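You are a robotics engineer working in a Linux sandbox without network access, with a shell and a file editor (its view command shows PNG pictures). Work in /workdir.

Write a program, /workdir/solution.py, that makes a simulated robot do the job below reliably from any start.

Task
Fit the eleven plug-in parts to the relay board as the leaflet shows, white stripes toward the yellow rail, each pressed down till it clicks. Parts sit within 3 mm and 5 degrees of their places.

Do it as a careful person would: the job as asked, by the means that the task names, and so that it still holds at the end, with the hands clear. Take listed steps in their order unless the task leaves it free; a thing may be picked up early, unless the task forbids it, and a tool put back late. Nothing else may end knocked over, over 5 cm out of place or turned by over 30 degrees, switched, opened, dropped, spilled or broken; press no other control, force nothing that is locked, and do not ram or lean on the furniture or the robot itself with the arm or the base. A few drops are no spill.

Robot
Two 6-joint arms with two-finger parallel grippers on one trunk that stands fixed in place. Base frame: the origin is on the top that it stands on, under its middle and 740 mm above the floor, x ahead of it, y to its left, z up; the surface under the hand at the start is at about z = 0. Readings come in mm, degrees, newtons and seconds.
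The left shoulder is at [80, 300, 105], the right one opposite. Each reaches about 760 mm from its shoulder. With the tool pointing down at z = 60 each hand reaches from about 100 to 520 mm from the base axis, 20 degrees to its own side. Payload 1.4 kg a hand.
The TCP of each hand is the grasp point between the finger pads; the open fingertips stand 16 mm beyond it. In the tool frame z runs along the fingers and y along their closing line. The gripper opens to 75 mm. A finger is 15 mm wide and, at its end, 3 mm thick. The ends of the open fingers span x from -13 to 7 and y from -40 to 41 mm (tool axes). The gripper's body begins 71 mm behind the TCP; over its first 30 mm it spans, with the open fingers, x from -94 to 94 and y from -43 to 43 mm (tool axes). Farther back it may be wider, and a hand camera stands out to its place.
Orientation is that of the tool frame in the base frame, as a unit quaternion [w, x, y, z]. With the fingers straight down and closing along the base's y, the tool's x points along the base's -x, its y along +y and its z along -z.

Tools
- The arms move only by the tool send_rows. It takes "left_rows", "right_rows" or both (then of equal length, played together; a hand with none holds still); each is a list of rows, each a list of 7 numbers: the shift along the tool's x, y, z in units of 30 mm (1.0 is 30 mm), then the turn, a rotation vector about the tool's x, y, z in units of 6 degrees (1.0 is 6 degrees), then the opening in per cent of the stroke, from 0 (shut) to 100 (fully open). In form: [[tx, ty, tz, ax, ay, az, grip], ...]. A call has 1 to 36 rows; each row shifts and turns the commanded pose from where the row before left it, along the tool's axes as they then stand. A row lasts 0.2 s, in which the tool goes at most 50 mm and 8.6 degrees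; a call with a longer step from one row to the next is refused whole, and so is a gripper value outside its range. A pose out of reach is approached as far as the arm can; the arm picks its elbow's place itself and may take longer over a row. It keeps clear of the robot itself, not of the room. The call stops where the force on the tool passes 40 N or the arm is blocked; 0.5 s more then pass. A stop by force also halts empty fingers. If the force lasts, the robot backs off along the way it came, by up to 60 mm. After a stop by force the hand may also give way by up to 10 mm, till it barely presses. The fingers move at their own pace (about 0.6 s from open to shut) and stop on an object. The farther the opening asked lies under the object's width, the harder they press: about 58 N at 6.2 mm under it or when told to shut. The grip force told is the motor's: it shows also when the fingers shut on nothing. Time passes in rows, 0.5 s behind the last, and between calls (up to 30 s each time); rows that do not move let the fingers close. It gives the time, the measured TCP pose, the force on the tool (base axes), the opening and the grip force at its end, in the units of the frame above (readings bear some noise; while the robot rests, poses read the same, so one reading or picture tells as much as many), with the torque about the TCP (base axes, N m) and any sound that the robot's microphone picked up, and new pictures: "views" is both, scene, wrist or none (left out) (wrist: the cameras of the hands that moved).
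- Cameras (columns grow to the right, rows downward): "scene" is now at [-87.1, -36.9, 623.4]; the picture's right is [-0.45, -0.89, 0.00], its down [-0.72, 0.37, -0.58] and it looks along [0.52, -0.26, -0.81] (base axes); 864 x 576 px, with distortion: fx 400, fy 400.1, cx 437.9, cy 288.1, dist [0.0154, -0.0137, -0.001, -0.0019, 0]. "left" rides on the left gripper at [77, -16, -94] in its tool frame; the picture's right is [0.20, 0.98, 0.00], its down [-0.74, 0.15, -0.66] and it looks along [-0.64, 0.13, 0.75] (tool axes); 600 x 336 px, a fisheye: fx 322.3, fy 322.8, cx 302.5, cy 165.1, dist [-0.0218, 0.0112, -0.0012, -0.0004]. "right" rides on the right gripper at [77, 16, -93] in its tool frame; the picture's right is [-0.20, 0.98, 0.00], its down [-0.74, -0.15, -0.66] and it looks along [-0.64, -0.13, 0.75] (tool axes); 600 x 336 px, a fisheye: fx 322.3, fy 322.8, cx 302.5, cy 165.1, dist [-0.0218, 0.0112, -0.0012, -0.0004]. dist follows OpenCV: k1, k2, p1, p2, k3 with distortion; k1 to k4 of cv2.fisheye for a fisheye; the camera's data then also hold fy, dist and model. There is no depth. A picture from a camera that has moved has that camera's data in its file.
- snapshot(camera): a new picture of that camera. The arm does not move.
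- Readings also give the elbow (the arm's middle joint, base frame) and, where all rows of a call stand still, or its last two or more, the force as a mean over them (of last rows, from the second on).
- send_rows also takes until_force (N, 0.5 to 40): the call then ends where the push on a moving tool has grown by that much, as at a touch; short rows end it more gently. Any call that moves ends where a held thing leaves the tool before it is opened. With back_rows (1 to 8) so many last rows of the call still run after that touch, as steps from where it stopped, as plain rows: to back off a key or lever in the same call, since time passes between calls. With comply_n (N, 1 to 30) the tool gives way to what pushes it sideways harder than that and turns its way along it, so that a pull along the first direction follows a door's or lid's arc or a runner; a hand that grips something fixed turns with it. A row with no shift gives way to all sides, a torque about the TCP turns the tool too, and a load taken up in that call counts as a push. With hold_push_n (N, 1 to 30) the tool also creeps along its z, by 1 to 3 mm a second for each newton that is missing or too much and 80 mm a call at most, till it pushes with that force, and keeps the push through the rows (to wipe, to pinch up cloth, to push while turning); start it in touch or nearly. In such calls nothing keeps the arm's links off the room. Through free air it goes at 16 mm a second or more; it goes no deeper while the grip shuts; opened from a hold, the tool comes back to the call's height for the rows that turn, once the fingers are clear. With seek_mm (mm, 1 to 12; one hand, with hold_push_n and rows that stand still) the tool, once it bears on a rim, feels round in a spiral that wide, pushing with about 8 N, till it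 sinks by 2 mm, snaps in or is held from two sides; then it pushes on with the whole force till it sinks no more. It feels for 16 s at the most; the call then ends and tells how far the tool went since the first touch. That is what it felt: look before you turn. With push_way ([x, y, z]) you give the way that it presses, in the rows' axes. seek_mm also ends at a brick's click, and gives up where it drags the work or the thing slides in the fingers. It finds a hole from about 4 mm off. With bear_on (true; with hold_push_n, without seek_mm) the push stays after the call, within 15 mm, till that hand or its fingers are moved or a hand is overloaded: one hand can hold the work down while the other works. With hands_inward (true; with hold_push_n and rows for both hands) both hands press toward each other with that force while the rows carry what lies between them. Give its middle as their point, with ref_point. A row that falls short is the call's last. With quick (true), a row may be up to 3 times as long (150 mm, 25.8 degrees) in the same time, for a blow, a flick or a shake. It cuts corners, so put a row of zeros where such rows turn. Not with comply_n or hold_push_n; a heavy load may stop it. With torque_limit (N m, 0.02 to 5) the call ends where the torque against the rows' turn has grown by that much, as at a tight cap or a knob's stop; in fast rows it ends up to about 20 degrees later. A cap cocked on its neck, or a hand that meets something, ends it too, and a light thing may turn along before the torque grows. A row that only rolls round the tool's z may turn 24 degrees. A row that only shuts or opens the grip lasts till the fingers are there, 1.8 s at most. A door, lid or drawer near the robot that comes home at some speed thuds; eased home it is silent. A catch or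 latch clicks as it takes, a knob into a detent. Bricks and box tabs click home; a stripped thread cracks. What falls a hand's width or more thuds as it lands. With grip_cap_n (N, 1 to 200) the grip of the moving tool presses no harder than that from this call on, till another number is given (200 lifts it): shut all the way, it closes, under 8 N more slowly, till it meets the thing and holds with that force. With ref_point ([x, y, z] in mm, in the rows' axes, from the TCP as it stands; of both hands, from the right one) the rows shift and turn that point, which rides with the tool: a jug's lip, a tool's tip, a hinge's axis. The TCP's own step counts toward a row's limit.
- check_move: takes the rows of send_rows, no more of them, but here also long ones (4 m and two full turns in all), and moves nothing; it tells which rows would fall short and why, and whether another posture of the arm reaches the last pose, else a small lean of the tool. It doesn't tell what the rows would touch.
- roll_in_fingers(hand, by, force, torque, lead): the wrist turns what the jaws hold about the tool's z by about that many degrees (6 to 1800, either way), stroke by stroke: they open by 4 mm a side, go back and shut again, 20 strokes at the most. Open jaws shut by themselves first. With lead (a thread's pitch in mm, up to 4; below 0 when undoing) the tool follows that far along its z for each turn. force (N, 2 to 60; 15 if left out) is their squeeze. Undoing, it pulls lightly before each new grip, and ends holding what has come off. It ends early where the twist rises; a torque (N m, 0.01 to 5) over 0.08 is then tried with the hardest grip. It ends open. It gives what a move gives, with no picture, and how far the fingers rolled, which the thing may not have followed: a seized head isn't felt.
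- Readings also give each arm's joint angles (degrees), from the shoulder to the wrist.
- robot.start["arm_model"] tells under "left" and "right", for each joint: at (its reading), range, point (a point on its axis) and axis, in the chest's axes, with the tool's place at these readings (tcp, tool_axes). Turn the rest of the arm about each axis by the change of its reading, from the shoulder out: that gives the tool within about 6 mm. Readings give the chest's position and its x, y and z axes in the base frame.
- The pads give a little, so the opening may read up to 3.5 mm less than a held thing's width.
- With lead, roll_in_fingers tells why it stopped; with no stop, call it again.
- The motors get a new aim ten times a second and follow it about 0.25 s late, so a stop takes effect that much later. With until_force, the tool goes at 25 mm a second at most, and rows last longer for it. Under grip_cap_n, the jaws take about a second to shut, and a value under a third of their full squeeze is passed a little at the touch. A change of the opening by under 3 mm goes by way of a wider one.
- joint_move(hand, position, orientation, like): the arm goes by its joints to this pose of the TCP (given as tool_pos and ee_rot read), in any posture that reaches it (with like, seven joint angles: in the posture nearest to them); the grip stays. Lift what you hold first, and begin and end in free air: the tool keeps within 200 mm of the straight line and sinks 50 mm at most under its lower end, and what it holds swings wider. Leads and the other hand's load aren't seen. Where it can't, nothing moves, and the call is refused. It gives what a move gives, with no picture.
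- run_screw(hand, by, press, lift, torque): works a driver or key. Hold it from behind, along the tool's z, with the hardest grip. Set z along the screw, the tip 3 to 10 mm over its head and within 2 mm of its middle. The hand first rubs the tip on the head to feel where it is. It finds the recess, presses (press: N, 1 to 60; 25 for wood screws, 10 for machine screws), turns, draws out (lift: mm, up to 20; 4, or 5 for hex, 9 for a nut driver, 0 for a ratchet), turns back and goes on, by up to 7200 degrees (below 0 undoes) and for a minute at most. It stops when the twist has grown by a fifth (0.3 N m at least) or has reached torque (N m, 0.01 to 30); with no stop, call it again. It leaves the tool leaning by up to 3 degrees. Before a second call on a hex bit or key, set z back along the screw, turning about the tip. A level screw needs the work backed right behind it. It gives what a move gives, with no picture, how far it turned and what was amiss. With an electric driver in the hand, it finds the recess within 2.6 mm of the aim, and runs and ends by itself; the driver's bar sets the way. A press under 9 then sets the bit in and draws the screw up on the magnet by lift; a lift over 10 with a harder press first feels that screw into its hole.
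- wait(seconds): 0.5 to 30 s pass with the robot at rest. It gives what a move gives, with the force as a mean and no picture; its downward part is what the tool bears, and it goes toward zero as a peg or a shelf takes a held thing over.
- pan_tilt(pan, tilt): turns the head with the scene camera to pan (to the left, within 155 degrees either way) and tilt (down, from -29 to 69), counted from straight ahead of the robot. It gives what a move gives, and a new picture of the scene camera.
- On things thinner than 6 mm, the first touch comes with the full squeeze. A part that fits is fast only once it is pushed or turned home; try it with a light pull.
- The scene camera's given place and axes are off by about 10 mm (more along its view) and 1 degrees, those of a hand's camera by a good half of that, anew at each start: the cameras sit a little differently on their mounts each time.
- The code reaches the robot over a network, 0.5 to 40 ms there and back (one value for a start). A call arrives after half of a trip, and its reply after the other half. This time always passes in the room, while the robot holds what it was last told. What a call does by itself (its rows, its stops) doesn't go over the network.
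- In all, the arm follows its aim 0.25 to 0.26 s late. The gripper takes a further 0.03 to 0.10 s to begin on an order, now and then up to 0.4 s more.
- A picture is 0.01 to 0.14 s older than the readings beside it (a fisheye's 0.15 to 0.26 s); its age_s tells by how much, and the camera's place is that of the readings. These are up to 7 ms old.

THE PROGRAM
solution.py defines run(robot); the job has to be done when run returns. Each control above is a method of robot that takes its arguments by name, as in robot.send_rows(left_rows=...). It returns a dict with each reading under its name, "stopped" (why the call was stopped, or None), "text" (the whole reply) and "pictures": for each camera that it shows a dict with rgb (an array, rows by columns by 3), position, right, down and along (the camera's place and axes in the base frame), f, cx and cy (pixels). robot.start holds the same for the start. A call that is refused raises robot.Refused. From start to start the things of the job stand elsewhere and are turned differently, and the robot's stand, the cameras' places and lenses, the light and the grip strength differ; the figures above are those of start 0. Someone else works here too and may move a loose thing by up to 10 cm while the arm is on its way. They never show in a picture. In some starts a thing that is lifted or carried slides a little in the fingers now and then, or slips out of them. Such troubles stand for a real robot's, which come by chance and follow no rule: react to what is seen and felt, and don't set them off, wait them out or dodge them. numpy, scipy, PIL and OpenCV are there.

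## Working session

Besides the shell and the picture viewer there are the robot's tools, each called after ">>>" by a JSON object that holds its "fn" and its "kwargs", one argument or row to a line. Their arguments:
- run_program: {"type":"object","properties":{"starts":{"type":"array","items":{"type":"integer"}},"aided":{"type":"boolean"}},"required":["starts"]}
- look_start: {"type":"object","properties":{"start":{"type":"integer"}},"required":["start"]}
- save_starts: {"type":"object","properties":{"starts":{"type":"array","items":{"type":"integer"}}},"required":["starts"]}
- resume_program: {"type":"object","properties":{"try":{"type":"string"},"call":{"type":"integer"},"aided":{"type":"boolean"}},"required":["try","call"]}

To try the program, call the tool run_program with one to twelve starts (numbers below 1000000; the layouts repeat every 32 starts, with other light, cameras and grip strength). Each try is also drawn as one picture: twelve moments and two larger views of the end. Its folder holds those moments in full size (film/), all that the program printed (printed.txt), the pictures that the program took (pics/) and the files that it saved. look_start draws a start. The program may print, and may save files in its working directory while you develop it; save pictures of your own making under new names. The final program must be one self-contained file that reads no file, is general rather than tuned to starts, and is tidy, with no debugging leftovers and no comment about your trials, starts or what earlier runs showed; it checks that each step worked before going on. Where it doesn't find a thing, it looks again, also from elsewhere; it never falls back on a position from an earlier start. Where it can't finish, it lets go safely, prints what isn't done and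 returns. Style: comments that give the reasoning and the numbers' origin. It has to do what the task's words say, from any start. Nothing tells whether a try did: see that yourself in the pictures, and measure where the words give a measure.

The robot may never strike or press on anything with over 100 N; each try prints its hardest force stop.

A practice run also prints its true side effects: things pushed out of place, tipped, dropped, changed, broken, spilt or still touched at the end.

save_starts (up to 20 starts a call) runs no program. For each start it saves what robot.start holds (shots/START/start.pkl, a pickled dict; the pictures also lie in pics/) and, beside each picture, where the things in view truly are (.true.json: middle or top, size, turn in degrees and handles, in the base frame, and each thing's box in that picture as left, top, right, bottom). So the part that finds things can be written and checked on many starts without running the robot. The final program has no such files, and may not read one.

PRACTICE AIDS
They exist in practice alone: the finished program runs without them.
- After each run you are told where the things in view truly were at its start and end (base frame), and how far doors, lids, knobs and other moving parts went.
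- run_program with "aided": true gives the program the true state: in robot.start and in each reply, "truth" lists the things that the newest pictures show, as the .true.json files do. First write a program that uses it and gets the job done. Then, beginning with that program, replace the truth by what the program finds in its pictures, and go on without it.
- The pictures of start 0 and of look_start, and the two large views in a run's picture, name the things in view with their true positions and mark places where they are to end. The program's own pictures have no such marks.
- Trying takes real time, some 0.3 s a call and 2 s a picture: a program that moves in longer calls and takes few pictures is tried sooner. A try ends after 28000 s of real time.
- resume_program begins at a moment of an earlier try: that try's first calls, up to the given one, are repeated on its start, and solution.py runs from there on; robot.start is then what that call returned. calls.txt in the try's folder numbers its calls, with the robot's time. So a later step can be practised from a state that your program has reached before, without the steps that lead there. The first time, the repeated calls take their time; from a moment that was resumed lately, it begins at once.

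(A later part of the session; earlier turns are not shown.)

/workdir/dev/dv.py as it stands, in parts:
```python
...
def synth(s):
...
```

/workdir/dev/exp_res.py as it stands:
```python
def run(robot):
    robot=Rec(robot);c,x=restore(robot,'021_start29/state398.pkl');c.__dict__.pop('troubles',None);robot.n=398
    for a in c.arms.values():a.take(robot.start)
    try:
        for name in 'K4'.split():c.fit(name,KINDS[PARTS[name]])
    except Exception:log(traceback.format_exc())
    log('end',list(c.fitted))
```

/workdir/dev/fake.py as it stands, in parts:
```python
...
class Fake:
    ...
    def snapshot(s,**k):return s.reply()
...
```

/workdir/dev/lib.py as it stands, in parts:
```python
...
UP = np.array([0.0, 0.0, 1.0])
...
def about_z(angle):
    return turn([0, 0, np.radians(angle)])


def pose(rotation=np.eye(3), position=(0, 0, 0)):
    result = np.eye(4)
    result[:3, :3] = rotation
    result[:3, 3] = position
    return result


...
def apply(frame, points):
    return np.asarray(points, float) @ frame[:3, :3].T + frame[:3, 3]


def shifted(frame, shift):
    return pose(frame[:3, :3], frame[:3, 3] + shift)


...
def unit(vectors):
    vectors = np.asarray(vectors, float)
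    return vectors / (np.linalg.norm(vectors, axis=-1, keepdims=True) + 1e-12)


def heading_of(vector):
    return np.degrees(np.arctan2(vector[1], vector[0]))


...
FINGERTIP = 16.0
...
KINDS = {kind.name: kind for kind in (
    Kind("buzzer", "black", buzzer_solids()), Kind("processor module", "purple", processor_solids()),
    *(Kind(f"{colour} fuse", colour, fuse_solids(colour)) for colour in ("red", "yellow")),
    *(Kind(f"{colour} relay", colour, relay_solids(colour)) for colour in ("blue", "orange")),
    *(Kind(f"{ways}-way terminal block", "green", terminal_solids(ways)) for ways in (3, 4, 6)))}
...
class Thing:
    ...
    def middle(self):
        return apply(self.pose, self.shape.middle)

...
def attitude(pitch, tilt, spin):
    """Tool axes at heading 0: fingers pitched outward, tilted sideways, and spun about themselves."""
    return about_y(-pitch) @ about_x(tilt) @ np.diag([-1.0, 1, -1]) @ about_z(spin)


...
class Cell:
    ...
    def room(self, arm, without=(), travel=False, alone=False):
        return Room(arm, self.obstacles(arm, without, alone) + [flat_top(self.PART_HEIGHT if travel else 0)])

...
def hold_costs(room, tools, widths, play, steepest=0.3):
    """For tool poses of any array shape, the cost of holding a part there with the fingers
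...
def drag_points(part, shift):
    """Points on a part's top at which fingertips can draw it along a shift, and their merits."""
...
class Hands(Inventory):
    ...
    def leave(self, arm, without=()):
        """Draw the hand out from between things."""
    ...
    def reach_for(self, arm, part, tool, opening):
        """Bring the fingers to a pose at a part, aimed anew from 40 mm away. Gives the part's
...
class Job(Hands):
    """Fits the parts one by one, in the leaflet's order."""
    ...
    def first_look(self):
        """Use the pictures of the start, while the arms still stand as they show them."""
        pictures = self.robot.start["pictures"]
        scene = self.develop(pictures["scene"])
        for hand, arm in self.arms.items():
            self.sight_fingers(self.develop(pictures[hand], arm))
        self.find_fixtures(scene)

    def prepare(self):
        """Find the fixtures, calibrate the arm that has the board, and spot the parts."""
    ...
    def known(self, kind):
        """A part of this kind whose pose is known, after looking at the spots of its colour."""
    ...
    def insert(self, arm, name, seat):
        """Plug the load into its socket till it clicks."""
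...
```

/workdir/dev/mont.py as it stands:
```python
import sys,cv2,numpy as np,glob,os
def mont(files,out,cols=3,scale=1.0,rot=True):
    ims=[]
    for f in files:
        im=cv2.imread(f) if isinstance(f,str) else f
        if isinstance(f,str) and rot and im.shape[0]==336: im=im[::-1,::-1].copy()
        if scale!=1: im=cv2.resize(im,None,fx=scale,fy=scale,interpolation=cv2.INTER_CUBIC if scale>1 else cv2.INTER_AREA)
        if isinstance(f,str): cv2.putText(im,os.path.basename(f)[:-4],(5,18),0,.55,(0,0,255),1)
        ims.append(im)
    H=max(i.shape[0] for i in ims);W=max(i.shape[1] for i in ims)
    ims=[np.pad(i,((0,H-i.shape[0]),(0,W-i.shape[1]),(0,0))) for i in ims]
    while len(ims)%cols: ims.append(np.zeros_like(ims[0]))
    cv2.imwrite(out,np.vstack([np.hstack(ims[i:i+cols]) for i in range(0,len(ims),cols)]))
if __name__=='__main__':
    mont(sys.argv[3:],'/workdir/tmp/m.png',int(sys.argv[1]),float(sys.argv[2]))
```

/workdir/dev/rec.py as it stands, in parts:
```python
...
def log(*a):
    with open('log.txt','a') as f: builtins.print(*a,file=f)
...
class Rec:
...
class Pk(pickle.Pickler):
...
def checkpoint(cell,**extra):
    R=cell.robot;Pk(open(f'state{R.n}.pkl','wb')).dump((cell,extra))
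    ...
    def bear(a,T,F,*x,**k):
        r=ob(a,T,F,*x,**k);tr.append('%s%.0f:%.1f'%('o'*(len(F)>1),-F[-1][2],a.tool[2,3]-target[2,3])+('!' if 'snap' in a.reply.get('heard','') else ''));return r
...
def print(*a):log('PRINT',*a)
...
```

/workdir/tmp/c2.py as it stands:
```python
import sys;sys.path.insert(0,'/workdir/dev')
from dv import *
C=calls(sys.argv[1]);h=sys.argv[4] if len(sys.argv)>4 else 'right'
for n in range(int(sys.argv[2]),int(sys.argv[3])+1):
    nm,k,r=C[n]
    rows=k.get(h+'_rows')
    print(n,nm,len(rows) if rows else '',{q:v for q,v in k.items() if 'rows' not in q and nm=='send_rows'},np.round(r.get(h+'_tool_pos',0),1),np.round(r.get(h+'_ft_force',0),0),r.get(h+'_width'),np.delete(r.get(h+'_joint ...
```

View /workdir/tmp/m.png

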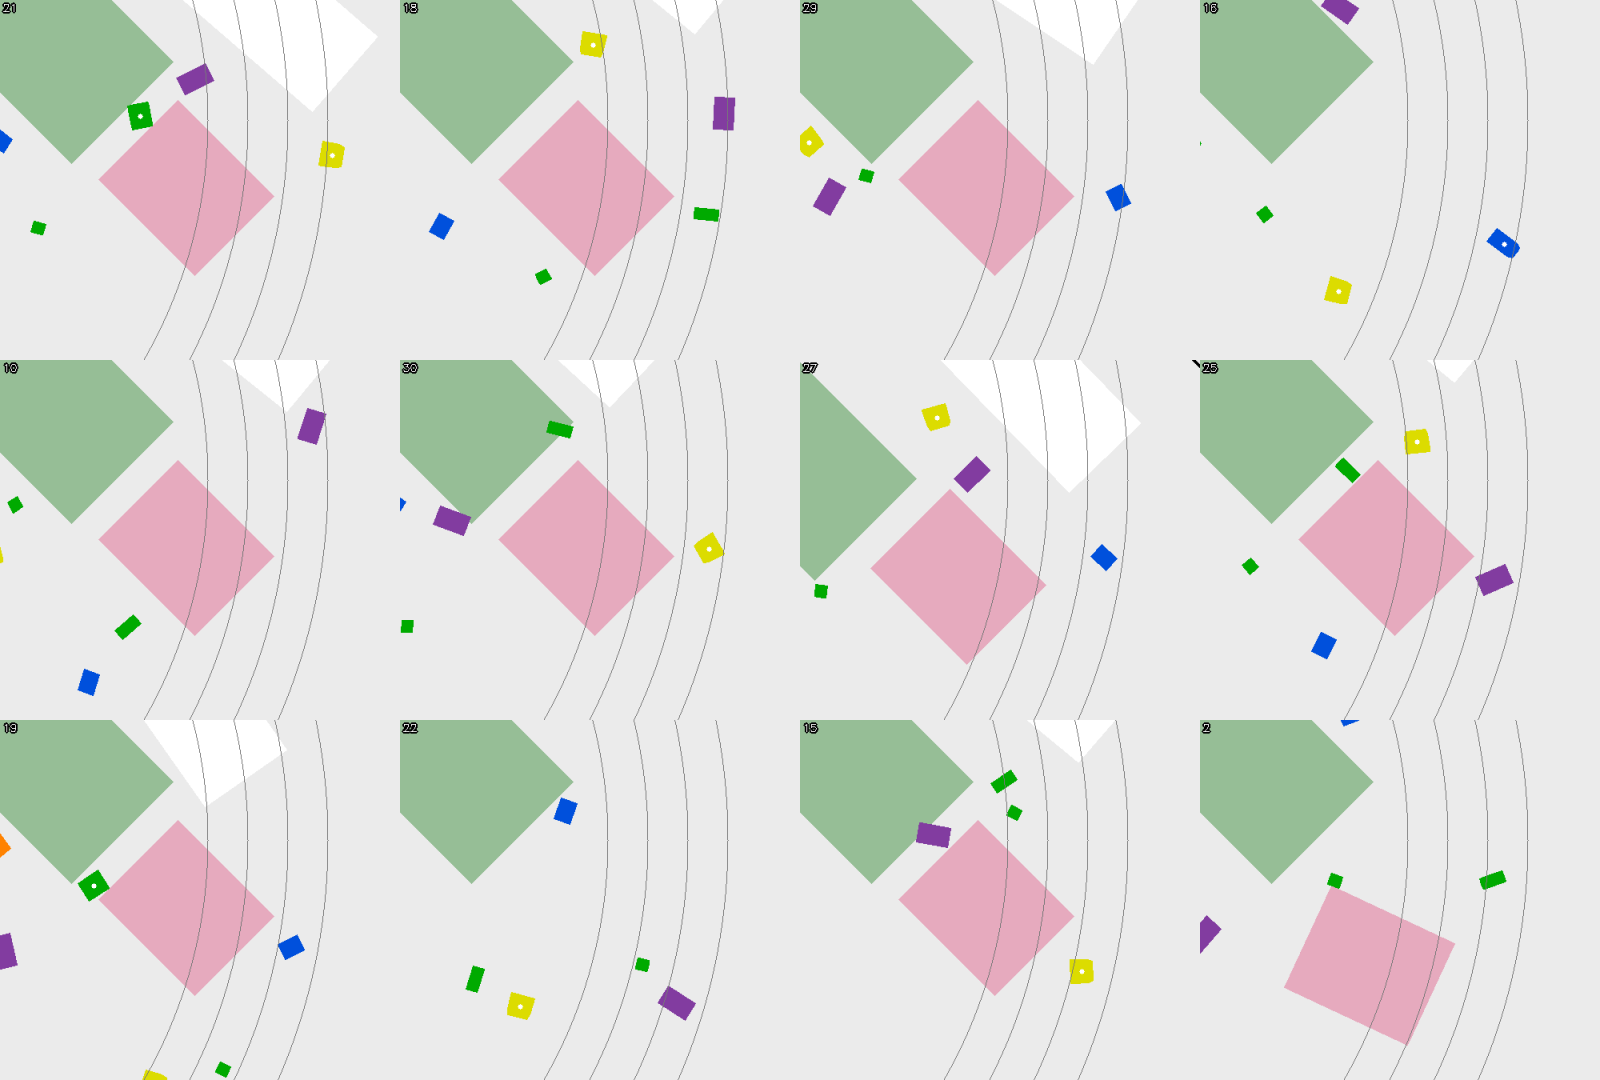

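```bash
cd /workdir; export OMP_NUM_THREADS=1 OPENBLAS_NUM_THREADS=1; grep -h TEST runs/028*/log.txt runs/030*/log.txt | cut -c1-150; grep -h -A2 dragged runs/02[17]*/log.txt | grep -v "^--" | cut -c1-200 | head -70
```

```text
TEST 0 90 4 tool [ 20.2 -25.   -2.4] 32.0 part [ 22. -25.   0.] 33.3 0.0 [-1.7  1.7  3.2]
TEST 0 90 4 tool [-19.4  22.4  -2.6] 29.6 part [-18.  22.   0.] 28.3 0.0 [ 1.9 -1.8  3.2]
TEST 60 90 4 tool [ 15.9 -18.2  -4.6] 24.2 part [ 17. -17.   0.] 24.0 2.0 [-1.6  0.2  2.9]
TEST 60 90 4 tool [-13.9  18.5  -4.3] 22.9 part [-12.  19.   0.] 22.0 1.0 [ 1.3 -0.8  3.5]
TEST 60 90 10 tool [ 17.7 -20.4  -6.5] 27.0 part [ 17. -18.   0.] 24.8 0.0 [-2.   1.7  7.3]
TEST 60 90 10 tool [-13.   17.3   0.6] 21.4 part [-12.  17.   0.] 20.5 0.0 [1.2 0.4 2.3]
TEST 30 0 4 tool [ 22.4 -22.8  -2.5] 32.0 part [ 23. -24.   0.] 33.2 1.0 [0.5 0.4 3.6]
TEST 30 0 4 tool [-16.9  16.6  -2.2] 23.7 part [-15.  15.   0.] 21.2 1.0 [ 1.9 -1.1  3.8]
TEST 45 90 4 tool [ 11.5 -17.8  -9.4] 20.7 part [0. 1. 0.] -0.7 4.0 [-1.2  0.9  1.5]
TEST 45 90 4 tool [-16.8  19.5  -5.4] 25.6 part [-14.  17.   0.] 21.9 -1.0 [ 1.2 -1.3  3.6]
TEST 60 -90 1.5 tool [ 17.1 -16.6  -4.6] 23.8 part [ 14. -13.   0.] 19.1 0.0 [-0.2  1.6  1.8]
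TEST 60 -90 1.5 tool [-19.4  17.3  -3.4] 25.9 part [-17.  16.   0.] 23.3 2.0 [ 0.5 -1.2 -0.1]
TEST 50 60 4 tool [ 13.4 -17.7  -8.8] 22.0 part [ 1. -1.  0.] 1.4 -1.0 [-1.1  0.4  1.1]
TEST 50 60 4 tool [-16.2  17.6  -4.4] 23.9 part [-14.   8.   0.] 15.6 340.0 [ 1.7 -1.8  4.4]
TEST 0 90 4 tool [-12.1  -7.6  -2.7] 14.3 part [-10.  -6.   0.] 11.7 0 [1.3 1.1 6.3]
TEST 30 90 4 tool [15.6  7.2 -4.3] 17.2 part [17.  9.  0.] 19.2 0 [-1.9 -1.5  3.6]
TEST 30 90 4 tool [-11.6  -5.8  -3.9] 12.9 part [-11.  -3.   0.] 11.1 0 [2.2 0.9 5.3]
TEST 45 90 4 tool [11.7  5.9 -3.8] 13.1 part [9. 4. 0.] 9.8 0 [-2.6 -0.3  2.8]
TEST 45 90 4 tool [-14.5  -6.9  -6. ] 16.0 part [-14.  -4.   0.] 14.2 0 [2.6 0.9 4.6]
TEST 30 0 4 tool [13.5  7.9 -2.5] 15.7 part [11.  6.  0.] 12.5 0 [-3.4 -2.2  6.6]
TEST 30 0 4 tool [-12.   -7.9  -2.2] 14.4 part [-10.  -6.   0.] 11.7 0 [1.9 1.3 4.4]
TEST 55 70 4 tool [11.1  5.  -4.7] 12.2 part [-1.  0.  0.] -0.9 0 [-0.9 -1.6  2.3]
TEST 55 70 4 tool [-9.9 -3.9 -5. ] 10.5 part [-1. -1.  0.] 1.4 0 [2.3 0.9 3.7]
  dragged 110 right [-65.   0.   0.] [ 0.9 -0.3 -0.4] [ 0.2  1.  -0.3] [  1.1  47.6  92.2 -22.1  14.2  80.4]
inspect 36 purple [ 728.  -296.8   12.9] -> processor module [ 769.5 -291.1   12.2] yaw 90 tilt 90 | true processor [767.0, -292.0, 13.0] 90.0 90
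  recheck 37 [-0.3  0.6  1.   0.2 -0.4  0.2] 0.75/0.78/1214 processor module [ 769.2 -290.6   13.2] yaw 90 tilt 91 | true processor [767.0, -292.0, 13.0] 90.0 90
  dragged 135 right [-65.   0.   0.] [ 0.8  0.3 -0.6] [ 0.2 -1.  -0.2] [  0.3  41.1  88.3   3.6 -16.4 -88.7]
inspect 43 purple [ 690.  -296.5   12.3] -> None
look round 46 red(202,143) ora(363,10) pur(737,-298) ora(305,-128) gre(185,-116) blu(319,-272) blu(450,-440) yel(633,-206) gre(768,-423) gre(570,-499) 2 0
  dragged 1030 right [-56.3 -32.5   0. ] [ 0.9  0.1 -0.5] [ 0.  -1.  -0.1] [-15.8  48.1  81.6  -1.8 -20.3 -92.5]
inspect 198 green [ 712.5 -457.7   13.2] -> 6-way terminal block [ 780.2 -431.4    6.8] yaw -23 tilt 91 | true six-way t [779.0, -432.0, 8.0] -24.0 90
  recheck 199 [-0.1 -1.6 -0.7  0.1 -0.3  0.2] 0.95/0.76/903 6-way terminal block [ 780.1 -433.1    6.1] yaw -23 tilt 91 | true six-way t [779.0, -432.0, 8.0] -24.0 90
  dragged 1045 right [-56.3 -32.5   0. ] [ 0.8 -0.4 -0.5] [ 0.3  0.9 -0.3] [-15.8  49.2  80.9  -8.9  11.   78.3]
inspect 201 green [ 719.  -470.4    7.2] -> 6-way terminal block [ 724.1 -466.4    6.8] yaw -21 tilt 91 | true six-way t [724.0, -467.0, 8.0] -22.0 90
  recheck 202 [ 0.2 -1.2  0.1  0.3 -0.5  0.3] 0.94/0.71/972 6-way terminal block [ 724.3 -467.6    6.9] yaw -21 tilt 91 | true six-way t [724.0, -467.0, 8.0] -22.0 90
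  dragged 1063 right [-46. -46.   0.] [ 0.7 -0.2 -0.7] [0.4 0.9 0.1] [-24.3  48.6  69.3  20.3  -7.1  93.4]
inspect 204 green [ 670.1 -520.1    7.2] -> 6-way terminal block [ 682.4 -511.2    6.9] yaw -21 tilt 91 | true six-way t [682.0, -511.0, 8.0] -21.0 90
  recheck 205 [ 0.2  0.1  0.5 -0.2 -0.5  0.3] 0.95/0.83/716 6-way terminal block [ 682.6 -511.1    7.3] yaw -21 tilt 91 | true six-way t [682.0, -511.0, 8.0] -21.0 90
  dragged 188 right [-46.  46.   0.] [ 0.8 -0.4 -0.5] [ 0.   0.8 -0.5] [-3.8 48.1 77.8 -6.5 17.8 63.4]
inspect 50 yellow [ 759.6 -343.6    6.4] -> yellow fuse [ 744.3 -344.7    4.2] yaw 121 tilt 87 | true yellow fu [744.0, -344.0, 5.0] 121.0 88
  recheck 51 [-0.1  0.1  0.4 -0.3  0.1 -0.6] 0.88/0.88/730 yellow fuse [ 744.2 -344.6    4.6] yaw 121 tilt 88 | true yellow fu [744.0, -344.0, 5.0] 121.0 88
  dragged 207 right [-46.  46.   0.] [ 0.7  0.2 -0.7] [ 0.2 -1.  -0.1] [ -0.3  39.8  86.1   7.6 -12.6 -94.5]
inspect 53 yellow [ 716.9 -304.8    4.2] -> yellow fuse [ 699.9 -304.     4.3] yaw 116 tilt 88 | true yellow fu [700.0, -303.0, 5.0] 116.0 88
  recheck 54 [-0.3  1.3  0.6 -0.1  0.1  0.6] 0.83/0.78/563 yellow fuse [ 699.6 -302.7    5. ] yaw 117 tilt 88 | true yellow fu [700.0, -303.0, 5.0] 116.0 88
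  dragged 111 right [-56.3 -32.5   0. ] [ 0.9  0.1 -0.4] [-0.2  1.  -0.2] [ -3.4  49.5  86.4 -20.6  -6.9  75.5]
inspect 35 purple [ 714.  -259.2   13. ] -> processor module [ 730.8 -262.1   12.8] yaw -103 tilt 1 | true processor [729.0, -263.0, 13.0] -103.0 0
  recheck 36 [ 0.6 -1.9  1.5 -0.1 -0.6  0.6] 0.87/0.58/1228 processor module [ 731.3 -264.    14.3] yaw -102 tilt 1 | true processor [729.0, -263.0, 13.0] -103.0 0
  dragged 406 right [-56.3 -32.5   0. ] [ 0.8  0.1 -0.6] [-0.  -1.  -0.2] [-17.8  45.3  83.1   1.8 -17.6 -91. ]
inspect 81 yellow [ 704.3 -479.9    4.2] -> yellow fuse [ 702.2 -492.     4. ] yaw 92 tilt 89 | true yellow fu [702.0, -492.0, 5.0] -89.0 88
  recheck 82 [ 0.2  0.1  0.7  0.2 -0.4  0.1] 0.87/0.72/767 yellow fuse [ 702.5 -491.9    4.6] yaw 92 tilt 89 | true yellow fu [702.0, -492.0, 5.0] -89.0 88
  dragged 426 right [-56.3 -32.5   0. ] [ 0.7 -0.2 -0.7] [ 0.2  1.  -0.1] [-26.9  44.1  76.5  17.2  -5.   74.5]
inspect 84 yellow [ 654.2 -509.5    4.2] -> yellow fuse [ 651.1 -513.9    4.1] yaw 89 tilt 89 | true yellow fu [651.0, -515.0, 5.0] -91.0 88
  recheck 85 [ 0.2  0.8  0.2 -0.2 -1.4  0.5] 0.93/0.87/670 yellow fuse [ 651.3 -513.1    4.3] yaw 89 tilt 90 | true yellow fu [651.0, -515.0, 5.0] -91.0 88
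  dragged 547 right [-46. -46.   0.] [ 0.9  0.1 -0.5] [ 0.1 -1.   0. ] [-17.1  48.3  83.1  -2.5 -17.8 -97.8]
inspect 136 blue [ 696.4 -471.7   18.9] -> blue relay [ 770.4 -440.5    9.8] yaw -151 tilt 91 | true blue rela [769.0, -441.0, 11.0] -124.0 90
  recheck 137 [-0.4 -1.4 -0.6 -0.9  0.4  0.5] 0.79/0.65/1177 blue relay [ 770.  -442.     9.2] yaw 141 tilt 90 | true blue rela [769.0, -441.0, 11.0] -124.0 90
  dragged 562 right [-56.3 -32.5   0. ] [ 0.8 -0.4 -0.5] [ 0.3  0.9 -0.3] [-16.   48.4  81.   -4.3  12.6  79.6]
inspect 140 blue [ 697.5 -458.7   10.2] -> blue relay [ 764.7 -444.    10. ] yaw -144 tilt 91 | true blue rela [764.0, -445.0, 11.0] 46.0 90
  recheck 141 [ 0.1 -2.2 -0.4 -0.1 -0.2 -0.3] 0.82/0.84/837 blue relay [ 764.8 -446.1    9.5] yaw -155 tilt 91 | true blue rela [764.0, -445.0, 11.0] 46.0 90
  dragged 583 right [-56.3 -32.5   0. ] [ 0.8 -0.2 -0.5] [-0.4 -0.9 -0.3] [ -8.8  49.   79.7  -3.1   4.  -65.1]
inspect 143 blue [ 689.8 -464.4   10.3] -> blue relay [ 761.7 -447.8    9.8] yaw -151 tilt 91 | true blue rela [760.0, -448.0, 11.0] 37.0 90
  recheck 144 [-1.2 -1.8 -1.5 -0.6  0.5  0.3] 0.72/0.65/1115 blue relay [ 760.5 -449.6    8.3] yaw 165 tilt 90 | true blue rela [760.0, -448.0, 11.0] 37.0 90
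  dragged 599 right [-56.3 -32.5   0. ] [ 0.7 -0.4 -0.6] [ 0.5  0.9 -0. ] [-15.2  47.3  80.1   4.9  13.9 100.2]
inspect 147 blue [ 688.4 -470.    10.2] -> blue relay [ 759.  -449.1   10. ] yaw -150 tilt 91 | true blue rela [758.0, -450.0, 11.0] 44.0 90
  recheck 148 [ 0.  -0.3 -0.9 -0.9  0.5 -1.2] 0.70/0.82/1015 blue relay [ 759.  -449.4    9.2] yaw 101 tilt 90 | true blue rela [758.0, -450.0, 11.0] 44.0 90
  dragged 619 right [-56.3 -32.5   0. ] [ 0.9 -0.2 -0.4] [-0.   0.9 -0.5] [-22.5  51.   79.7 -12.7  -6.1  58.2]
inspect 151 blue [ 688.4 -468.6   10.4] -> blue relay [ 750.3 -454.8   10. ] yaw -136 tilt 91 | true blue rela [750.0, -456.0, 11.0] 43.0 90
  recheck 152 [ 1.1 -0.2 -1.3  0.5 -0.2 -0.1] 0.86/0.74/1182 blue relay [ 751.4 -455.     8.7] yaw -126 tilt 91 | true blue rela [750.0, -456.0, 11.0] 43.0 90
  dragged 637 right [-56.3 -32.5   0. ] [ 0.8  0.1 -0.6] [-0.  -1.  -0.2] [-14.9  50.9  70.1  10.7 -14.3 -87.1]
inspect 154 blue [ 704.7 -468.6   10.3] -> blue relay [ 750.2 -456.8    9.8] yaw -151 tilt 91 | true blue rela [748.0, -457.0, 11.0] 38.0 90
  recheck 155 [-1.8 -2.5 -0.7 -0.9  0.7  0.5] 0.44/0.66/723 blue relay [ 748.5 -459.3    9.1] yaw 120 tilt 90 | true blue rela [748.0, -457.0, 11.0] 38.0 90
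  dragged 655 right [-43.5 -11.6   0. ] [ 0.6 -0.7 -0.4] [ 0.4  0.7 -0.5] [-10.4  49.6  76.6  -0.3  34.4  73.5]
inspect 158 blue [ 688.7 -460.8   10.2] -> blue relay [ 742.5 -460.9    9.8] yaw -156 tilt 91 | true blue rela [741.0, -461.0, 11.0] 42.0 90
  recheck 159 [-0.4 -1.1 -1.  -0.4  0.2  0.6] 0.65/0.70/856 blue relay [ 742.1 -461.9    8.8] yaw -176 tilt 91 | true blue rela [741.0, -461.0, 11.0] 42.0 90
  dragged 677 right [-56.3 -32.5   0. ] [ 0.9  0.1 -0.5] [0.  1.  0.1] [-27.4  51.6  79.6  -2.3 -24.8  84.1]
inspect 161 blue [ 671.9 -483.    10.2] -> blue relay [ 737.3 -465.     9.8] yaw -130 tilt 91 | true blue rela [736.0, -465.0, 11.0] 38.0 90
  recheck 162 [-0.4 -0.5 -0.3 -0.5 -0.1 -0. ] 0.24/0.81/316 blue relay [ 737.  -465.4    9.5] yaw -159 tilt 91 | true blue rela [736.0, -465.0, 11.0] 38.0 90
  dragged 693 right [-56.3 -32.5   0. ] [ 0.8 -0.2 -0.5] [-0.4 -0.8 -0.4] [-11.3  46.4  82.8  -4.    2.7 -55.5]
inspect 165 blue [ 663.3 -485.5   10.2] -> blue relay [ 738.4 -463.8    9.8] yaw -150 tilt 91 | true blue rela [737.0, -464.0, 11.0] 38.0 90
  recheck 166 [ 0.5  1.1 -0.6  0.6 -0.3  0. ] 0.88/0.83/1151 blue relay [ 739.  -462.7    9.3] yaw -133 tilt 91 | true blue rela [737.0, -464.0, 11.0] 38.0 90
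  dragged 714 right [-43.5 -11.6   0. ] [ 0.8  0.1 -0.6] [ 0.1 -1.  -0. ] [-17.2  45.2  83.7   4.9 -16.2 -97.1]
== K4 call 714 pic 166 t 1476 cpu 348
inspect 168 blue [ 676.6 -465.4   10.2] -> blue relay [ 738.9 -463.3    9.8] yaw -131 tilt 91 | true blue rela [738.0, -464.0, 11.0] 37.0 90
  dragged 732 right [-56.3 -32.5   0. ] [ 0.8 -0.2 -0.5] [-0.1  0.8 -0.6] [-23.8  49.8  72.9   2.8  -6.1  47.1]
inspect 173 blue [ 665.7 -483.    10.2] -> blue relay [ 739.5 -462.8    9.9] yaw -131 tilt 91 | true blue rela [739.0, -463.0, 11.0] 37.0 90
  recheck 174 [ 0.8  0.1 -1.3 -0.6 -0.   0.1] 0.78/0.66/988 blue relay [ 740.3 -462.7    8.6] yaw -174 tilt 90 | true blue rela [739.0, -463.0, 11.0] 37.0 90
  dragged 756 right [-56.3 -32.5   0. ] [ 0.8 -0.2 -0.6] [0.3 0.9 0.1] [-19.6  51.6  71.1   8.6  -2.4  99.7]
inspect 177 blue [ 697.5 -477.6   10.3] -> blue relay [ 740.4 -462.7    9.7] yaw -153 tilt 91 | true blue rela [739.0, -463.0, 11.0] 37.0 90
  recheck 178 [ 0.5  0.5 -0.4  0.3 -0.1  0.3] 0.71/0.81/688 blue relay [ 740.9 -462.2    9.3] yaw -141 tilt 91 | true blue rela [739.0, -463.0, 11.0] 37.0 90
  dragged 778 right [-56.3 -32.5   0. ] [ 0.8  0.1 -0.6] [-0.2 -0.9 -0.4] [-15.2  51.6  64.1  18.  -13.7 -67. ]
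inspect 182 blue [ 689.1 -480.2   10.2] -> None
look round 185 blu(717,-477) gre(491,-344) gre(664,-580) 2 0
  dragged 246 right [-11.6 -43.5   0. ] [ 0.  0. -1.] [-1.  0.  0.] [-26.5  29.1  82.   68.1  -0.1 -26.2]
```

```bash
cd /workdir; export OMP_NUM_THREADS=1 OPENBLAS_NUM_THREADS=1; python3 - <<'E'
import sys;sys.path.insert(0,'/workdir/dev')
from dv import *
for s in (19,16,22):
  c=synth(s)
  for p in c.parts:print(s,p.kind.name,p.middle,int(np.linalg.norm((p.middle-c.arms['right'].base)[:2])),p.pose[2,:3])
E
cat dev/build.py; cat dev/res.sh; grep -n "Setback\|no straight\|X " runs/030*/log.txt | head -20
```

```text
19 blue relay [ 275.  -176.    13.5] 248 [0. 1. 0.]
19 orange relay [ 397.   -306.     19.05] 337 [0. 0. 1.]
19 orange relay [281.   193.    19.05] 540 [0. 0. 1.]
19 blue relay [ 764.   -434.     19.05] 716 [0. 0. 1.]
19 red fuse [ 160.   -126.      4.19] 200 [0.   1.   0.05]
19 yellow fuse [ 592.   -606.      4.19] 613 [0.   1.   0.05]
19 processor module [ 405. -439.   13.] 371 [0. 0. 1.]
19 buzzer [ 368.  -260.    15.5] 310 [0. 0. 1.]
19 3-way terminal block [ 679.   -587.     13.05] 682 [0. 0. 1.]
19 6-way terminal block [ 517.   -357.      7.22] 460 [ 0.    1.   -0.01]
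19 4-way terminal block [ 227.   -179.     13.05] 206 [0. 0. 1.]
16 blue relay [ 253.   -223.     19.05] 207 [0. 0. 1.]
16 orange relay [ 55.   -66.    19.05] 234 [0. 0. 1.]
16 orange relay [380.   -55.    19.05] 403 [0. 0. 1.]
16 blue relay [ 780.  -455.    13.5] 736 [0. 1. 0.]
16 red fuse [ 157.   -128.      4.19] 197 [0.   1.   0.05]
16 yellow fuse [ 573.   -514.      4.19] 555 [0.   1.   0.05]
16 processor module [ 575. -159.   13.] 533 [0. 0. 1.]
16 buzzer [125.   98.   15.5] 403 [0. 0. 1.]
16 3-way terminal block [ 481.   -418.     13.05] 437 [0. 0. 1.]
16 6-way terminal block [ 386.   -335.     13.05] 327 [0. 0. 1.]
16 4-way terminal block [ 238.   -131.     13.05] 245 [0. 0. 1.]
22 blue relay [ 238.   -197.     19.05] 205 [0. 0. 1.]
22 orange relay [ 298.   -273.     19.05] 239 [0. 0. 1.]
22 orange relay [123.    60.    19.05] 365 [0. 0. 1.]
22 blue relay [ 607.   -264.     19.05] 548 [0. 0. 1.]
22 red fuse [255.  62.  14.] 411 [0. 0. 1.]
22 yellow fuse [ 550.   -508.      4.19] 532 [0.   1.   0.05]
22 processor module [ 746. -504.   13.] 715 [0. 0. 1.]
22 buzzer [ 221.  -135.    15.5] 230 [0. 0. 1.]
22 3-way terminal block [ 703.   -456.     13.05] 661 [0. 0. 1.]
22 6-way terminal block [ 494.   -474.     13.05] 467 [0. 0. 1.]
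22 4-way terminal block [316.   180.    13.05] 544 [0. 0. 1.]
import sys,glob
src=''.join(open(f).read() for f in sorted(glob.glob('/workdir/src/*.py')))
open('/workdir/dev/lib.py','w').write(src)
if len(sys.argv)>1:
    open('/workdir/solution.py','w').write(src+''.join('\n\n'+open('/workdir/dev/'+f).read() for f in sys.argv[1:] if f!='final'))
#!/bin/bash
# usage: dev/res.sh 021_start21 239 "F2 K1"   (builds solution.py that resumes there and fits these)
cat > /workdir/dev/exp_res.py <<F
def run(robot):
    robot=Rec(robot);c,x=restore(robot,'$1/state$2.pkl');c.__dict__.pop('troubles',None);robot.n=$2
    for a in c.arms.values():a.take(robot.start)
    try:
        for name in '$3'.split():c.fit(name,KINDS[PARTS[name]])
    except Exception:log(traceback.format_exc())
    log('end',list(c.fitted))
F
cd /workdir; python3 dev/build.py rec.py exp_res.py
2: X 386 5 recheck the blue relay is not where it was 0.88/0.30/1076
15:no straight way to the part
16:no straight way to the part
17:no straight way to the part
18:no straight way to the part
27:no straight way to the part
28:no straight way to the part
```

```bash
cd /workdir; export OMP_NUM_THREADS=1 OPENBLAS_NUM_THREADS=1; cat > dev/exp_fr.py <<'E'
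def run(robot):
    robot=Rec(robot);c=Job(robot);c.first_look();c.prepare();checkpoint(c)
    arm=c.arms['right']
    def where(name,p):
        robot.snapshot(camera='right');t=[t for t in robot.truth if name in t['name'] and np.linalg.norm(p-t['centre'])<70];return (np.array(t[0]['centre']),t[0]['tilt']) if t else (np.zeros(3),0)
    try:
        for kn,name in(('yellow fuse','yellow fuse'),):
          part=c.known(KINDS[kn]);home=part.middle.copy();b=None
          for lean,spin,F in [(l,s,F) for F in (4,) for l in (40,50,56,62) for s in (90,75,105)]+[(l,s,F) for F in (1.5,8) for l in (56,62) for s in (90,75)]:
           for back in (0,1):
            try:
              if back and np.linalg.norm(part.middle-home)<8:continue
              head=heading_of(part.middle-arm.base);axes=about_z(head)@attitude(*((25,0,90) if back else (lean,0,spin)))
              corners=axes@np.array([(x,y,FINGERTIP-1) for x in(-6.6,5.4) for y in(-2.9,2.9)]).T;w=np.exp(-corners[2:]/.7)
              shift=(home-part.middle)*[1,1,0] if back else -20*about_z(head)[:,0]
              P,m=drag_points(part,shift);top=P[m.argmax()]
              tool=pose(axes,top-(corners*w).sum(1)/w.sum())
              cost=hold_costs(c.room(arm,[part]),tool[None],0.,0,steepest=.1)[0]
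              if cost==np.inf:log('skip',lean,spin);continue
              c.reach_for(arm,part,shifted(tool,3*UP),0.0);a=where(name,part.middle);t0=arm.tool
              start=shifted(arm.tool,-3*UP);shares=np.r_[0,0,0,np.linspace(0,1,7)]
              arm.bear([shifted(start,s*shift) for s in shares],[-F*UP+.5*F*unit(shift)*(s>0) for s in shares],(0,0,FINGERTIP))
              gone=apply(arm.tool,(0,0,16))-apply(t0,(0,0,16));f=arm.force;c.leave(arm,[part]);b=where(name,part.middle)
              log('TEST' if not back else '   back',lean,spin,F,'tool',gone,'%.1f'%(gone@unit(shift)),'part',b[0]-a[0],'%.1f'%((b[0]-a[0])@unit(shift)),b[1]-a[1],f)
              part.pose=shifted(part.pose,(b[0]-a[0])*[1,1,0])
            except Setback as e:log(e);part=c.known(KINDS[kn])
    except Exception:log(traceback.format_exc())
E
python3 dev/build.py rec.py exp_fr.py
```

```text
(no output)
```

>>> {"fn": "run_program", "kwargs": {
  "starts": [19],
  "aided": true
}}

```text
start 19: the program ran to its end; ended at 736 s after 514 calls; force stops 0; side effects: none; picture: runs/031_start19/film.png
truly, at the start (base frame, mm): blue relay middle [275.0, -176.0, 14.0], turned 147.0 degrees; orange relay middle [397.0, -306.0, 19.0], turned 39.0 degrees; orange relay middle [281.0, 193.0, 19.0], turned 89.0 degrees; blue relay middle [764.0, -434.0, 19.0], turned 116.0 degrees; red fuse middle [160.0, -126.0, 5.0], turned 124.0 degrees; yellow fuse middle [592.0, -606.0, 5.0], turned -105.0 degrees; processor module middle [405.0, -439.0, 13.0], turned -78.0 degrees; plug-in buzzer middle [368.0, -260.0, 16.0], turned 16.0 degrees; three-way terminal block middle [679.0, -587.0, 13.0], turned -26.0 degrees; six-way terminal block middle [517.0, -357.0, 8.0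], turned 33.0 degrees; four-way terminal block middle [227.0, -179.0, 13.0], turned -59.0 degrees; kitting block middle [633.0, -385.0, 6.0], turned -45.0 degrees; leaflet middle [615.0, -31.0, 133.0], turned -55.0 degrees; kitting block middle [251.0, -4.0, 6.0], turned -45.0 degrees
truly, at the end (base frame, mm): blue relay middle [275.0, -176.0, 14.0], turned 147.0 degrees; orange relay middle [397.0, -306.0, 19.0], turned 39.0 degrees; orange relay middle [281.0, 193.0, 19.0], turned 89.0 degrees; blue relay middle [764.0, -434.0, 19.0], turned 116.0 degrees; red fuse middle [160.0, -126.0, 5.0], turned 124.0 degrees; yellow fuse middle [596.0, -610.0, 5.0], turned -135.0 degrees; processor module middle [405.0, -439.0, 13.0], turned -78.0 degrees; plug-in buzzer middle [368.0, -260.0, 16.0], turned 16.0 degrees; three-way terminal block middle [679.0, -587.0, 13.0], turned -26.0 degrees; six-way terminal block middle [517.0, -357.0, 8.0], turned 33.0 degrees; four-way terminal block middle [227.0, -179.0, 13.0], turned -59.0 degrees; kitting block middle [633.0, -385.0, 6.0], turned -45.0 degrees
```

```bash
cd /workdir; grep -v recheck runs/031_start19/log.txt | cut -c1-150
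```

```text
look round 6 ora(275,208) red(148,-111) blu(264,-167) blu(766,-430) bla(358,-247) gre(503,-345) ora(394,-297) pur(391,-418) yel(571,-588) gre(669,-576
calibrated right 7 pic 13 [1. 5. 2. 1. 2. 1. 4.] [-16.   12.4  -2.4  -0.1  -0.6  -0.6] [ 0.4 -0.1  0.1 -2.2 -0.9 -3.9]
look round 16 ora(275,210) red(149,-108) blu(262,-169) bla(358,-252) blu(764,-433) gre(501,-348) ora(392,-299) pur(389,-423) yel(569,-591) gre(666,-57
inspect 22 yellow [ 569.2 -591.9   12. ] -> yellow fuse [ 591.2 -605.2    4.2] yaw -105 tilt 89 | true yellow fu [592.0, -606.0, 5.0] -105.0 88
TEST 40 90 4 tool [-16.   10.6  -1.7] 19.2 part [-13.  10.   0.] 16.2 0 [ 4.7 -2.2  3.5]
   back 40 90 4 tool [ 15.7 -12.5  -1.1] 20.1 part [ 12. -10.   0.] 15.6 0 [-2.3  1.5  1.9]
TEST 40 75 4 tool [-19.6  13.1  -3.8] 23.5 part [-15.  11.   0.] 18.5 0 [ 2.8 -1.5  3.9]
   back 40 75 4 tool [ 17.  -12.6  -6.2] 21.2 part [ 17. -13.   0.] 21.4 0 [-0.5  0.9  3.2]
TEST 40 105 4 tool [-18.   11.7  -3.3] 21.4 part [-14.   9.   0.] 16.6 0 [ 2.3 -1.8  3.6]
   back 40 105 4 tool [12.8 -9.4 -4.2] 15.7 part [14. -9.  0.] 16.6 0 [-7.9  6.   1.7]
TEST 50 90 4 tool [-16.    8.8  -2.5] 18.3 part [-14.   7.   0.] 15.6 0 [ 3.2 -1.5  5.1]
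   back 50 90 4 tool [13.5 -8.5 -5.4] 15.7 part [ 15. -10.   0.] 17.6 0 [-3.9  1.6  2.9]
TEST 50 75 4 tool [-17.3  10.4  -6.2] 20.2 part [-14.   9.   0.] 16.6 0 [ 2.  -1.9  4.8]
   back 50 75 4 tool [14.2 -6.  -5.1] 15.3 part [16. -7.  0.] 17.4 0 [-2.4  2.   2.7]
TEST 50 105 4 tool [-16.2  10.   -6. ] 19.1 part [-14.   8.   0.] 16.1 0 [ 4.7 -3.4  3.3]
   back 50 105 4 tool [10.5 -6.8 -1.4] 12.4 part [11. -6.  0.] 12.5 0 [-3.4  2.1  0.7]
TEST 56 90 4 tool [-16.    9.4  -6.4] 18.5 part [-18.  11.   0.] 21.1 0 [ 3.2 -2.8  3.2]
   back 56 90 4 tool [ 17.3 -11.2  -5.7] 20.6 part [ 19. -12.   0.] 22.5 0 [-3.5  1.5  1.8]
TEST 56 75 4 tool [-16.1  10.   -5.6] 19.0 part [-15.   9.   0.] 17.5 0 [ 2.  -1.9  3.5]
   back 56 75 4 tool [15.4 -9.2 -3.9] 17.9 part [ 15. -10.   0.] 17.9 0 [-3.   0.8  2.1]
skip 56 105
TEST 62 90 4 tool [-16.4   9.5  -6.7] 18.9 part [-18.  10.   0.] 20.6 0 [ 2.  -0.9  3.4]
   back 62 90 4 tool [15.8 -9.8 -4.5] 18.4 part [ 16. -12.   0.] 19.5 0 [-3.8  2.1  1.6]
TEST 62 75 4 tool [-15.7   9.   -5.9] 18.1 part [-20.  12.   0.] 23.3 0 [ 1.7 -1.3  5.2]
   back 62 75 4 tool [18.7 -9.8 -3.2] 20.9 part [ 20. -10.   0.] 22.2 0 [-3.6  1.4  1.9]
skip 62 105
TEST 56 90 1.5 tool [-14.2   8.7  -3.7] 16.6 part [-10.   6.   0.] 11.7 0 [ 2.7 -2.4  0.6]
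   back 56 90 1.5 tool [ 9.8 -5.3 -2.6] 10.9 part [ 7. -4.  0.] 7.9 0 [-9.4  4.7 -0.1]
TEST 56 75 1.5 tool [-16.2   9.2  -5.1] 18.6 part [-12.   7.   0.] 13.9 0 [ 1.8 -1.5  1. ]
   back 56 75 1.5 tool [12.7 -6.6 -3.8] 14.3 part [ 8. -4.  0.] 8.9 0 [-2.1  1.3 -0.5]
TEST 62 90 1.5 tool [-15.2   8.7  -3.2] 17.5 part [-15.   9.   0.] 17.5 0 [ 1.8 -1.1 -0.7]
   back 62 90 1.5 tool [ 21.4 -11.6  -3.4] 24.3 part [15. -8.  0.] 17.0 0 [-2.5  1.3  0.6]
TEST 62 75 1.5 tool [-16.3   9.4  -3.8] 18.8 part [-15.   8.   0.] 17.0 0 [ 4.4 -3.  -0.8]
   back 62 75 1.5 tool [ 21.9 -13.   -4.1] 25.4 part [ 18. -10.   0.] 20.6 0 [-3.3  1.9  0.2]
   ! 431 {'stopped': '13 (right hand): the arm was blocked (hand on something outside); the commanded '}
TEST 56 90 8 tool [-13.4   6.7  -0.2] 14.9 part [-14.   7.   0.] 15.6 0 [-0.5  0.4 -0.5]
   back 56 90 8 tool [ 22.5 -12.7  -5.2] 25.8 part [ 23. -13.   0.] 26.3 0 [-4.4  0.8  5.5]
   ! 454 {'stopped': '13 (right hand): the arm was blocked; the commanded pose is now the measured one'}
TEST 56 75 8 tool [-12.    5.4   1.8] 13.1 part [-14.   7.   0.] 15.6 0 [ 2.8 -1.3  0.2]
   back 56 75 8 tool [14.6 -2.4 -3.3] 14.8 part [16. -4.  0.] 16.5 0 [-3.8  0.2  4.9]
   ! 478 {'stopped': '13 (right hand): the arm was blocked (hand on something outside); the commanded '}
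TEST 62 90 8 tool [-12.5   5.6   1.9] 13.7 part [-14.   7.   0.] 15.6 0 [-0.2  0.1  0.1]
   back 62 90 8 tool [10.2 -9.  -3.2] 13.5 part [11. -9.  0.] 14.2 0 [-2.7  2.3  4.2]
the yellow fuse is not where it was
inspect 62 yellow [ 574.5 -583.5   12. ] -> yellow fuse [ 595.4 -609.6    4.3] yaw 45 tilt 89 | true yellow fu [596.0, -610.0, 5.0] -135.0 88
```

```bash
cd /workdir; export OMP_NUM_THREADS=1 OPENBLAS_NUM_THREADS=1; python3 tmp/c2.py 027_start19 555 600 | cut -c1-190; cat dev/see.py; SC=0.9 python3 dev/see.py 027_19:137,138,141,142,144,145
```

```text
555 wait  {} [ 739.9 -441.    51.7] [ 0. -0.  1.] 0.0 [-11.6  57.6  60.1   4.  105.4  83.3]   
556 snapshot  {} 0 0 None [0 0]   
557 send_rows 2 {} [ 746.5 -442.7   41.7] [-3.  1.  0.] 0.0 [-11.5  60.6  56.4   4.9 105.6  82.7]   
558 send_rows 4 {'until_force': 13} [ 770.2 -442.5   30.8] [-3.  0. -0.] 0.0 [-11.   69.9  40.7  11.3 106.2  82.8]   
559 send_rows 2 {'until_force': 13} [ 772.1 -437.9   29.7] [-12.   2.   1.] 0.0 [-10.5  70.7  39.2  12.2 106.6  82.8]   
560 send_rows 26 {} [ 709.4 -468.3    5.5] [5. 2. 1.] 0.0 [-14.8  56.7  70.4  -2.8 103.3  80.2]   
561 send_rows 2 {} [ 710.9 -466.9    6.9] [ 6. -0. -0.] 0.0 [-14.7  56.6  70.5  -3.3 103.2  80.2]   
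562 send_rows 4 {} [ 678.2 -471.    23.4] [ 3. -1. -0.] 0.0 [-16.   48.4  81.   -4.3 102.6  79.6]   
563 send_rows 14 {} [ 642.3 -463.4   93.8] [-7.  4. -2.] 74.7 [-25.1  43.4  71.2  25.1  68.9 105.2]   
564 wait  {} [ 642.  -463.7   93.9] [-1.  0. -0.] 74.7 [-25.2  43.5  71.1  25.2  68.8 105.1]   
565 snapshot  {} 0 0 None [0 0]   
566 send_rows 6 {} [ 690.7 -444.1   95.5] [-3.  2. -1.] 74.7 [-21.6  56.6  46.8  36.8  69.3 106.2]   
567 wait  {} [ 690.7 -444.1   95.5] [-3.  1. -0.] 74.7 [-21.6  56.6  46.8  36.8  69.3 106.2]   
568 snapshot  {} 0 0 None [0 0]   
569 send_rows 33 {} [ 644.3 -503.5   96. ] [-5.  2. -1.] 74.7 [-20.8  45.   60.9  33.7  69.4 -91.4]   
570 wait  {} [ 644.3 -503.4   96.2] [-1. -0. -0.] 74.7 [-20.8  45.   60.9  33.7  69.4 -91.4]   
571 snapshot  {} 0 0 None [0 0]   
572 send_rows 12 {} [ 740.3 -406.6   52.1] [0. 0. 1.] 0.3 [ -4.   60.4  53.1   8.6  97.1 -62.7]   
573 wait  {} [ 740.4 -407.    52.3] [ 1. -0.  0.] 0.3 [ -4.   60.4  53.1   8.5  97.  -62.7]   
574 snapshot  {} 0 0 None [0 0]   
575 send_rows 2 {} [ 745.6 -413.1   38.6] [-3.  0.  0.] 0.3 [ -4.5  63.5  49.7   9.1  97.1 -62.6]   
576 send_rows 5 {'until_force': 13} [ 763.  -437.5   28.1] [-3.  0.  1.] 0.3 [ -6.6  72.5  35.   14.   95.7 -63.3]   
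577 send_rows 2 {} [ 764.1 -436.2   27.3] [-3.  0. -0.] 0.3 [ -6.6  72.9  34.3  14.3  95.4 -63.3]   
578 send_rows 2 {} [ 762.5 -434.5   24.7] [ 1.  0. -0.] 0.3 [ -6.5  72.5  35.4  13.9  95.3 -63.5]   
579 send_rows 2 {} [ 762.2 -435.6   24.4] [ 6.  0. -0.] 0.3 [ -6.6  72.4  35.8  13.8  95.3 -63.5]   
580 send_rows 2 {} [ 762.7 -433.3   24.2] [ 3.  0. -1.] 0.3 [ -6.3  72.4  35.9  13.6  95.5 -63.5]   
581 send_rows 26 {} [ 697.6 -465.9    1.8] [4. 1. 2.] 0.3 [-10.4  56.3  70.4  -1.8  92.7 -65.9]   
582 send_rows 1 {} [ 699.1 -464.6    2.6] [-6.  1.  1.] 0.3 [-10.3  56.4  70.3  -2.1  92.5 -66. ]   
583 send_rows 4 {} [ 674.6 -447.1   19. ] [ 2. -0. -1.] 0.3 [ -8.8  49.   79.7  -3.1  94.  -65.1]   
584 send_rows 14 {} [ 627.5 -448.1   87.8] [-1.  0. -1.] 74.7 [ -4.2  40.6  77.4  21.6 113.3 -97.7]   
585 wait  {} [ 627.5 -448.    87.8] [-2. -0. -0.] 74.7 [ -4.2  40.6  77.4  21.6 113.3 -97.7]   
586 snapshot  {} 0 0 None [0 0]   
587 send_rows 7 {} [ 681.7 -452.4   87.8] [-6.  1. -0.] 74.7 [  -9.2   48.2   61.7   27.    92.9 -104.6]   
588 wait  {} [ 681.6 -452.5   88.1] [-2.  0.  0.] 74.7 [  -9.2   48.2   61.7   27.    92.9 -104.6]   
589 snapshot  {} 0 0 None [0 0]   
590 send_rows 36 {} [ 734.7 -427.2   52.5] [ 5. -0.  0.] 0.0 [ -9.9  57.7  56.3  16.  107.3 104.9]   
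591 send_rows 1 {} [ 735.1 -426.4   50.3] [-2. -0.  1.] 0.0 [ -9.9  57.9  56.2  16.1 107.3 104.9]   
592 wait  {} [ 735.1 -426.4   50.4] [-3.  0. -0.] 0.0 [ -9.9  57.9  56.2  16.  107.3 104.9]   
593 snapshot  {} 0 0 None [0 0]   
594 send_rows 2 {} [ 740.8 -431.3   44. ] [-10.   2.   0.] 0.0 [-10.2  60.3  53.3  16.2 107.3 104.3]   
595 send_rows 4 {'until_force': 13} [ 762.6 -444.6   33. ] [-2. -0.  0.] 0.0 [-11.   70.8  35.2  23.6 107.1 103.7]   
596 send_rows 2 {} [ 762.1 -443.2   29.6] [-0.  1. -1.] 0.0 [-11.   70.6  36.6  22.4 106.8 103.3]   
597 send_rows 26 {} [ 699.3 -475.7    5.4] [4. 0. 2.] 0.0 [-15.6  55.8  69.    6.6 103.7 100. ]   
598 send_rows 2 {} [ 700.1 -474.7    6.1] [-7.  2.  1.] 0.0 [-15.5  55.8  69.1   6.3 103.5 100.1]   
599 send_rows 4 {} [ 670.7 -463.7   23.8] [ 2. -1.  1.] 0.0 [-15.2  47.3  80.1   4.9 103.9 100.2]   
600 send_rows 11 {} [ 634.8 -471.2   94.8] [-1.  1. -0.] 75.1 [-26.2  42.1  73.2  24.3  68.9 105.2]   
# see.py run:no[,no..] ... -> tmp/m.png : pictures with the known things' outlines (as of the time of the picture) and noted fits
import sys;sys.path.insert(0,'/workdir/dev')
from dv import *
ims=[];sc=float(os.environ.get('SC',0.85))
for a in sys.argv[1:]:
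    run,nos=a.split(':');run=run.replace('_','_start')
    N=notes(run) if os.path.exists(f'runs/{run}/notes.pkl') else []
    for no in nos.split(','):
      for no in (range(int(no.split('-')[0]),int(no.split('-')[-1])+1)):
        P=P_(run,no);things=[(shapeof(n),T) for n,T in P.things]+[(BOARD,P.board)]*(P.board is not None)
        pts=np.vstack([outline(P,S,T)[::2] for S,T in things]+[np.zeros((0,2))]);extra=[np.zeros((0,2))]
        for n,p,tool,what,kn,T in N:
            if n==no:P.pose=p;extra.append(outline(P,BOARD if what=='board' else KINDS[kn].shape,T))
        s=sc*(1 if P.fisheye else 600/864)
        im=show(P,[pts,np.vstack(extra)] if not os.environ.get('RAW') else [],s)[:int(336*sc*1.0) if P.fisheye else None]
        im=cv2.resize(im,(int(600*sc),int(336*sc)));ims.append(label(im,f'{run} {no} {P.camera} {P.by[-2 if P.by[-1] in ("snap","overlook") else -1]} c{P.call}'))
n=int(os.environ.get('N',3))
while len(ims)%n:ims.append(ims[0]*0)
cv2.imwrite('tmp/m.png',np.vstack([np.hstack(ims[i:i+n]) for i in range(0,len(ims),n)]))
```

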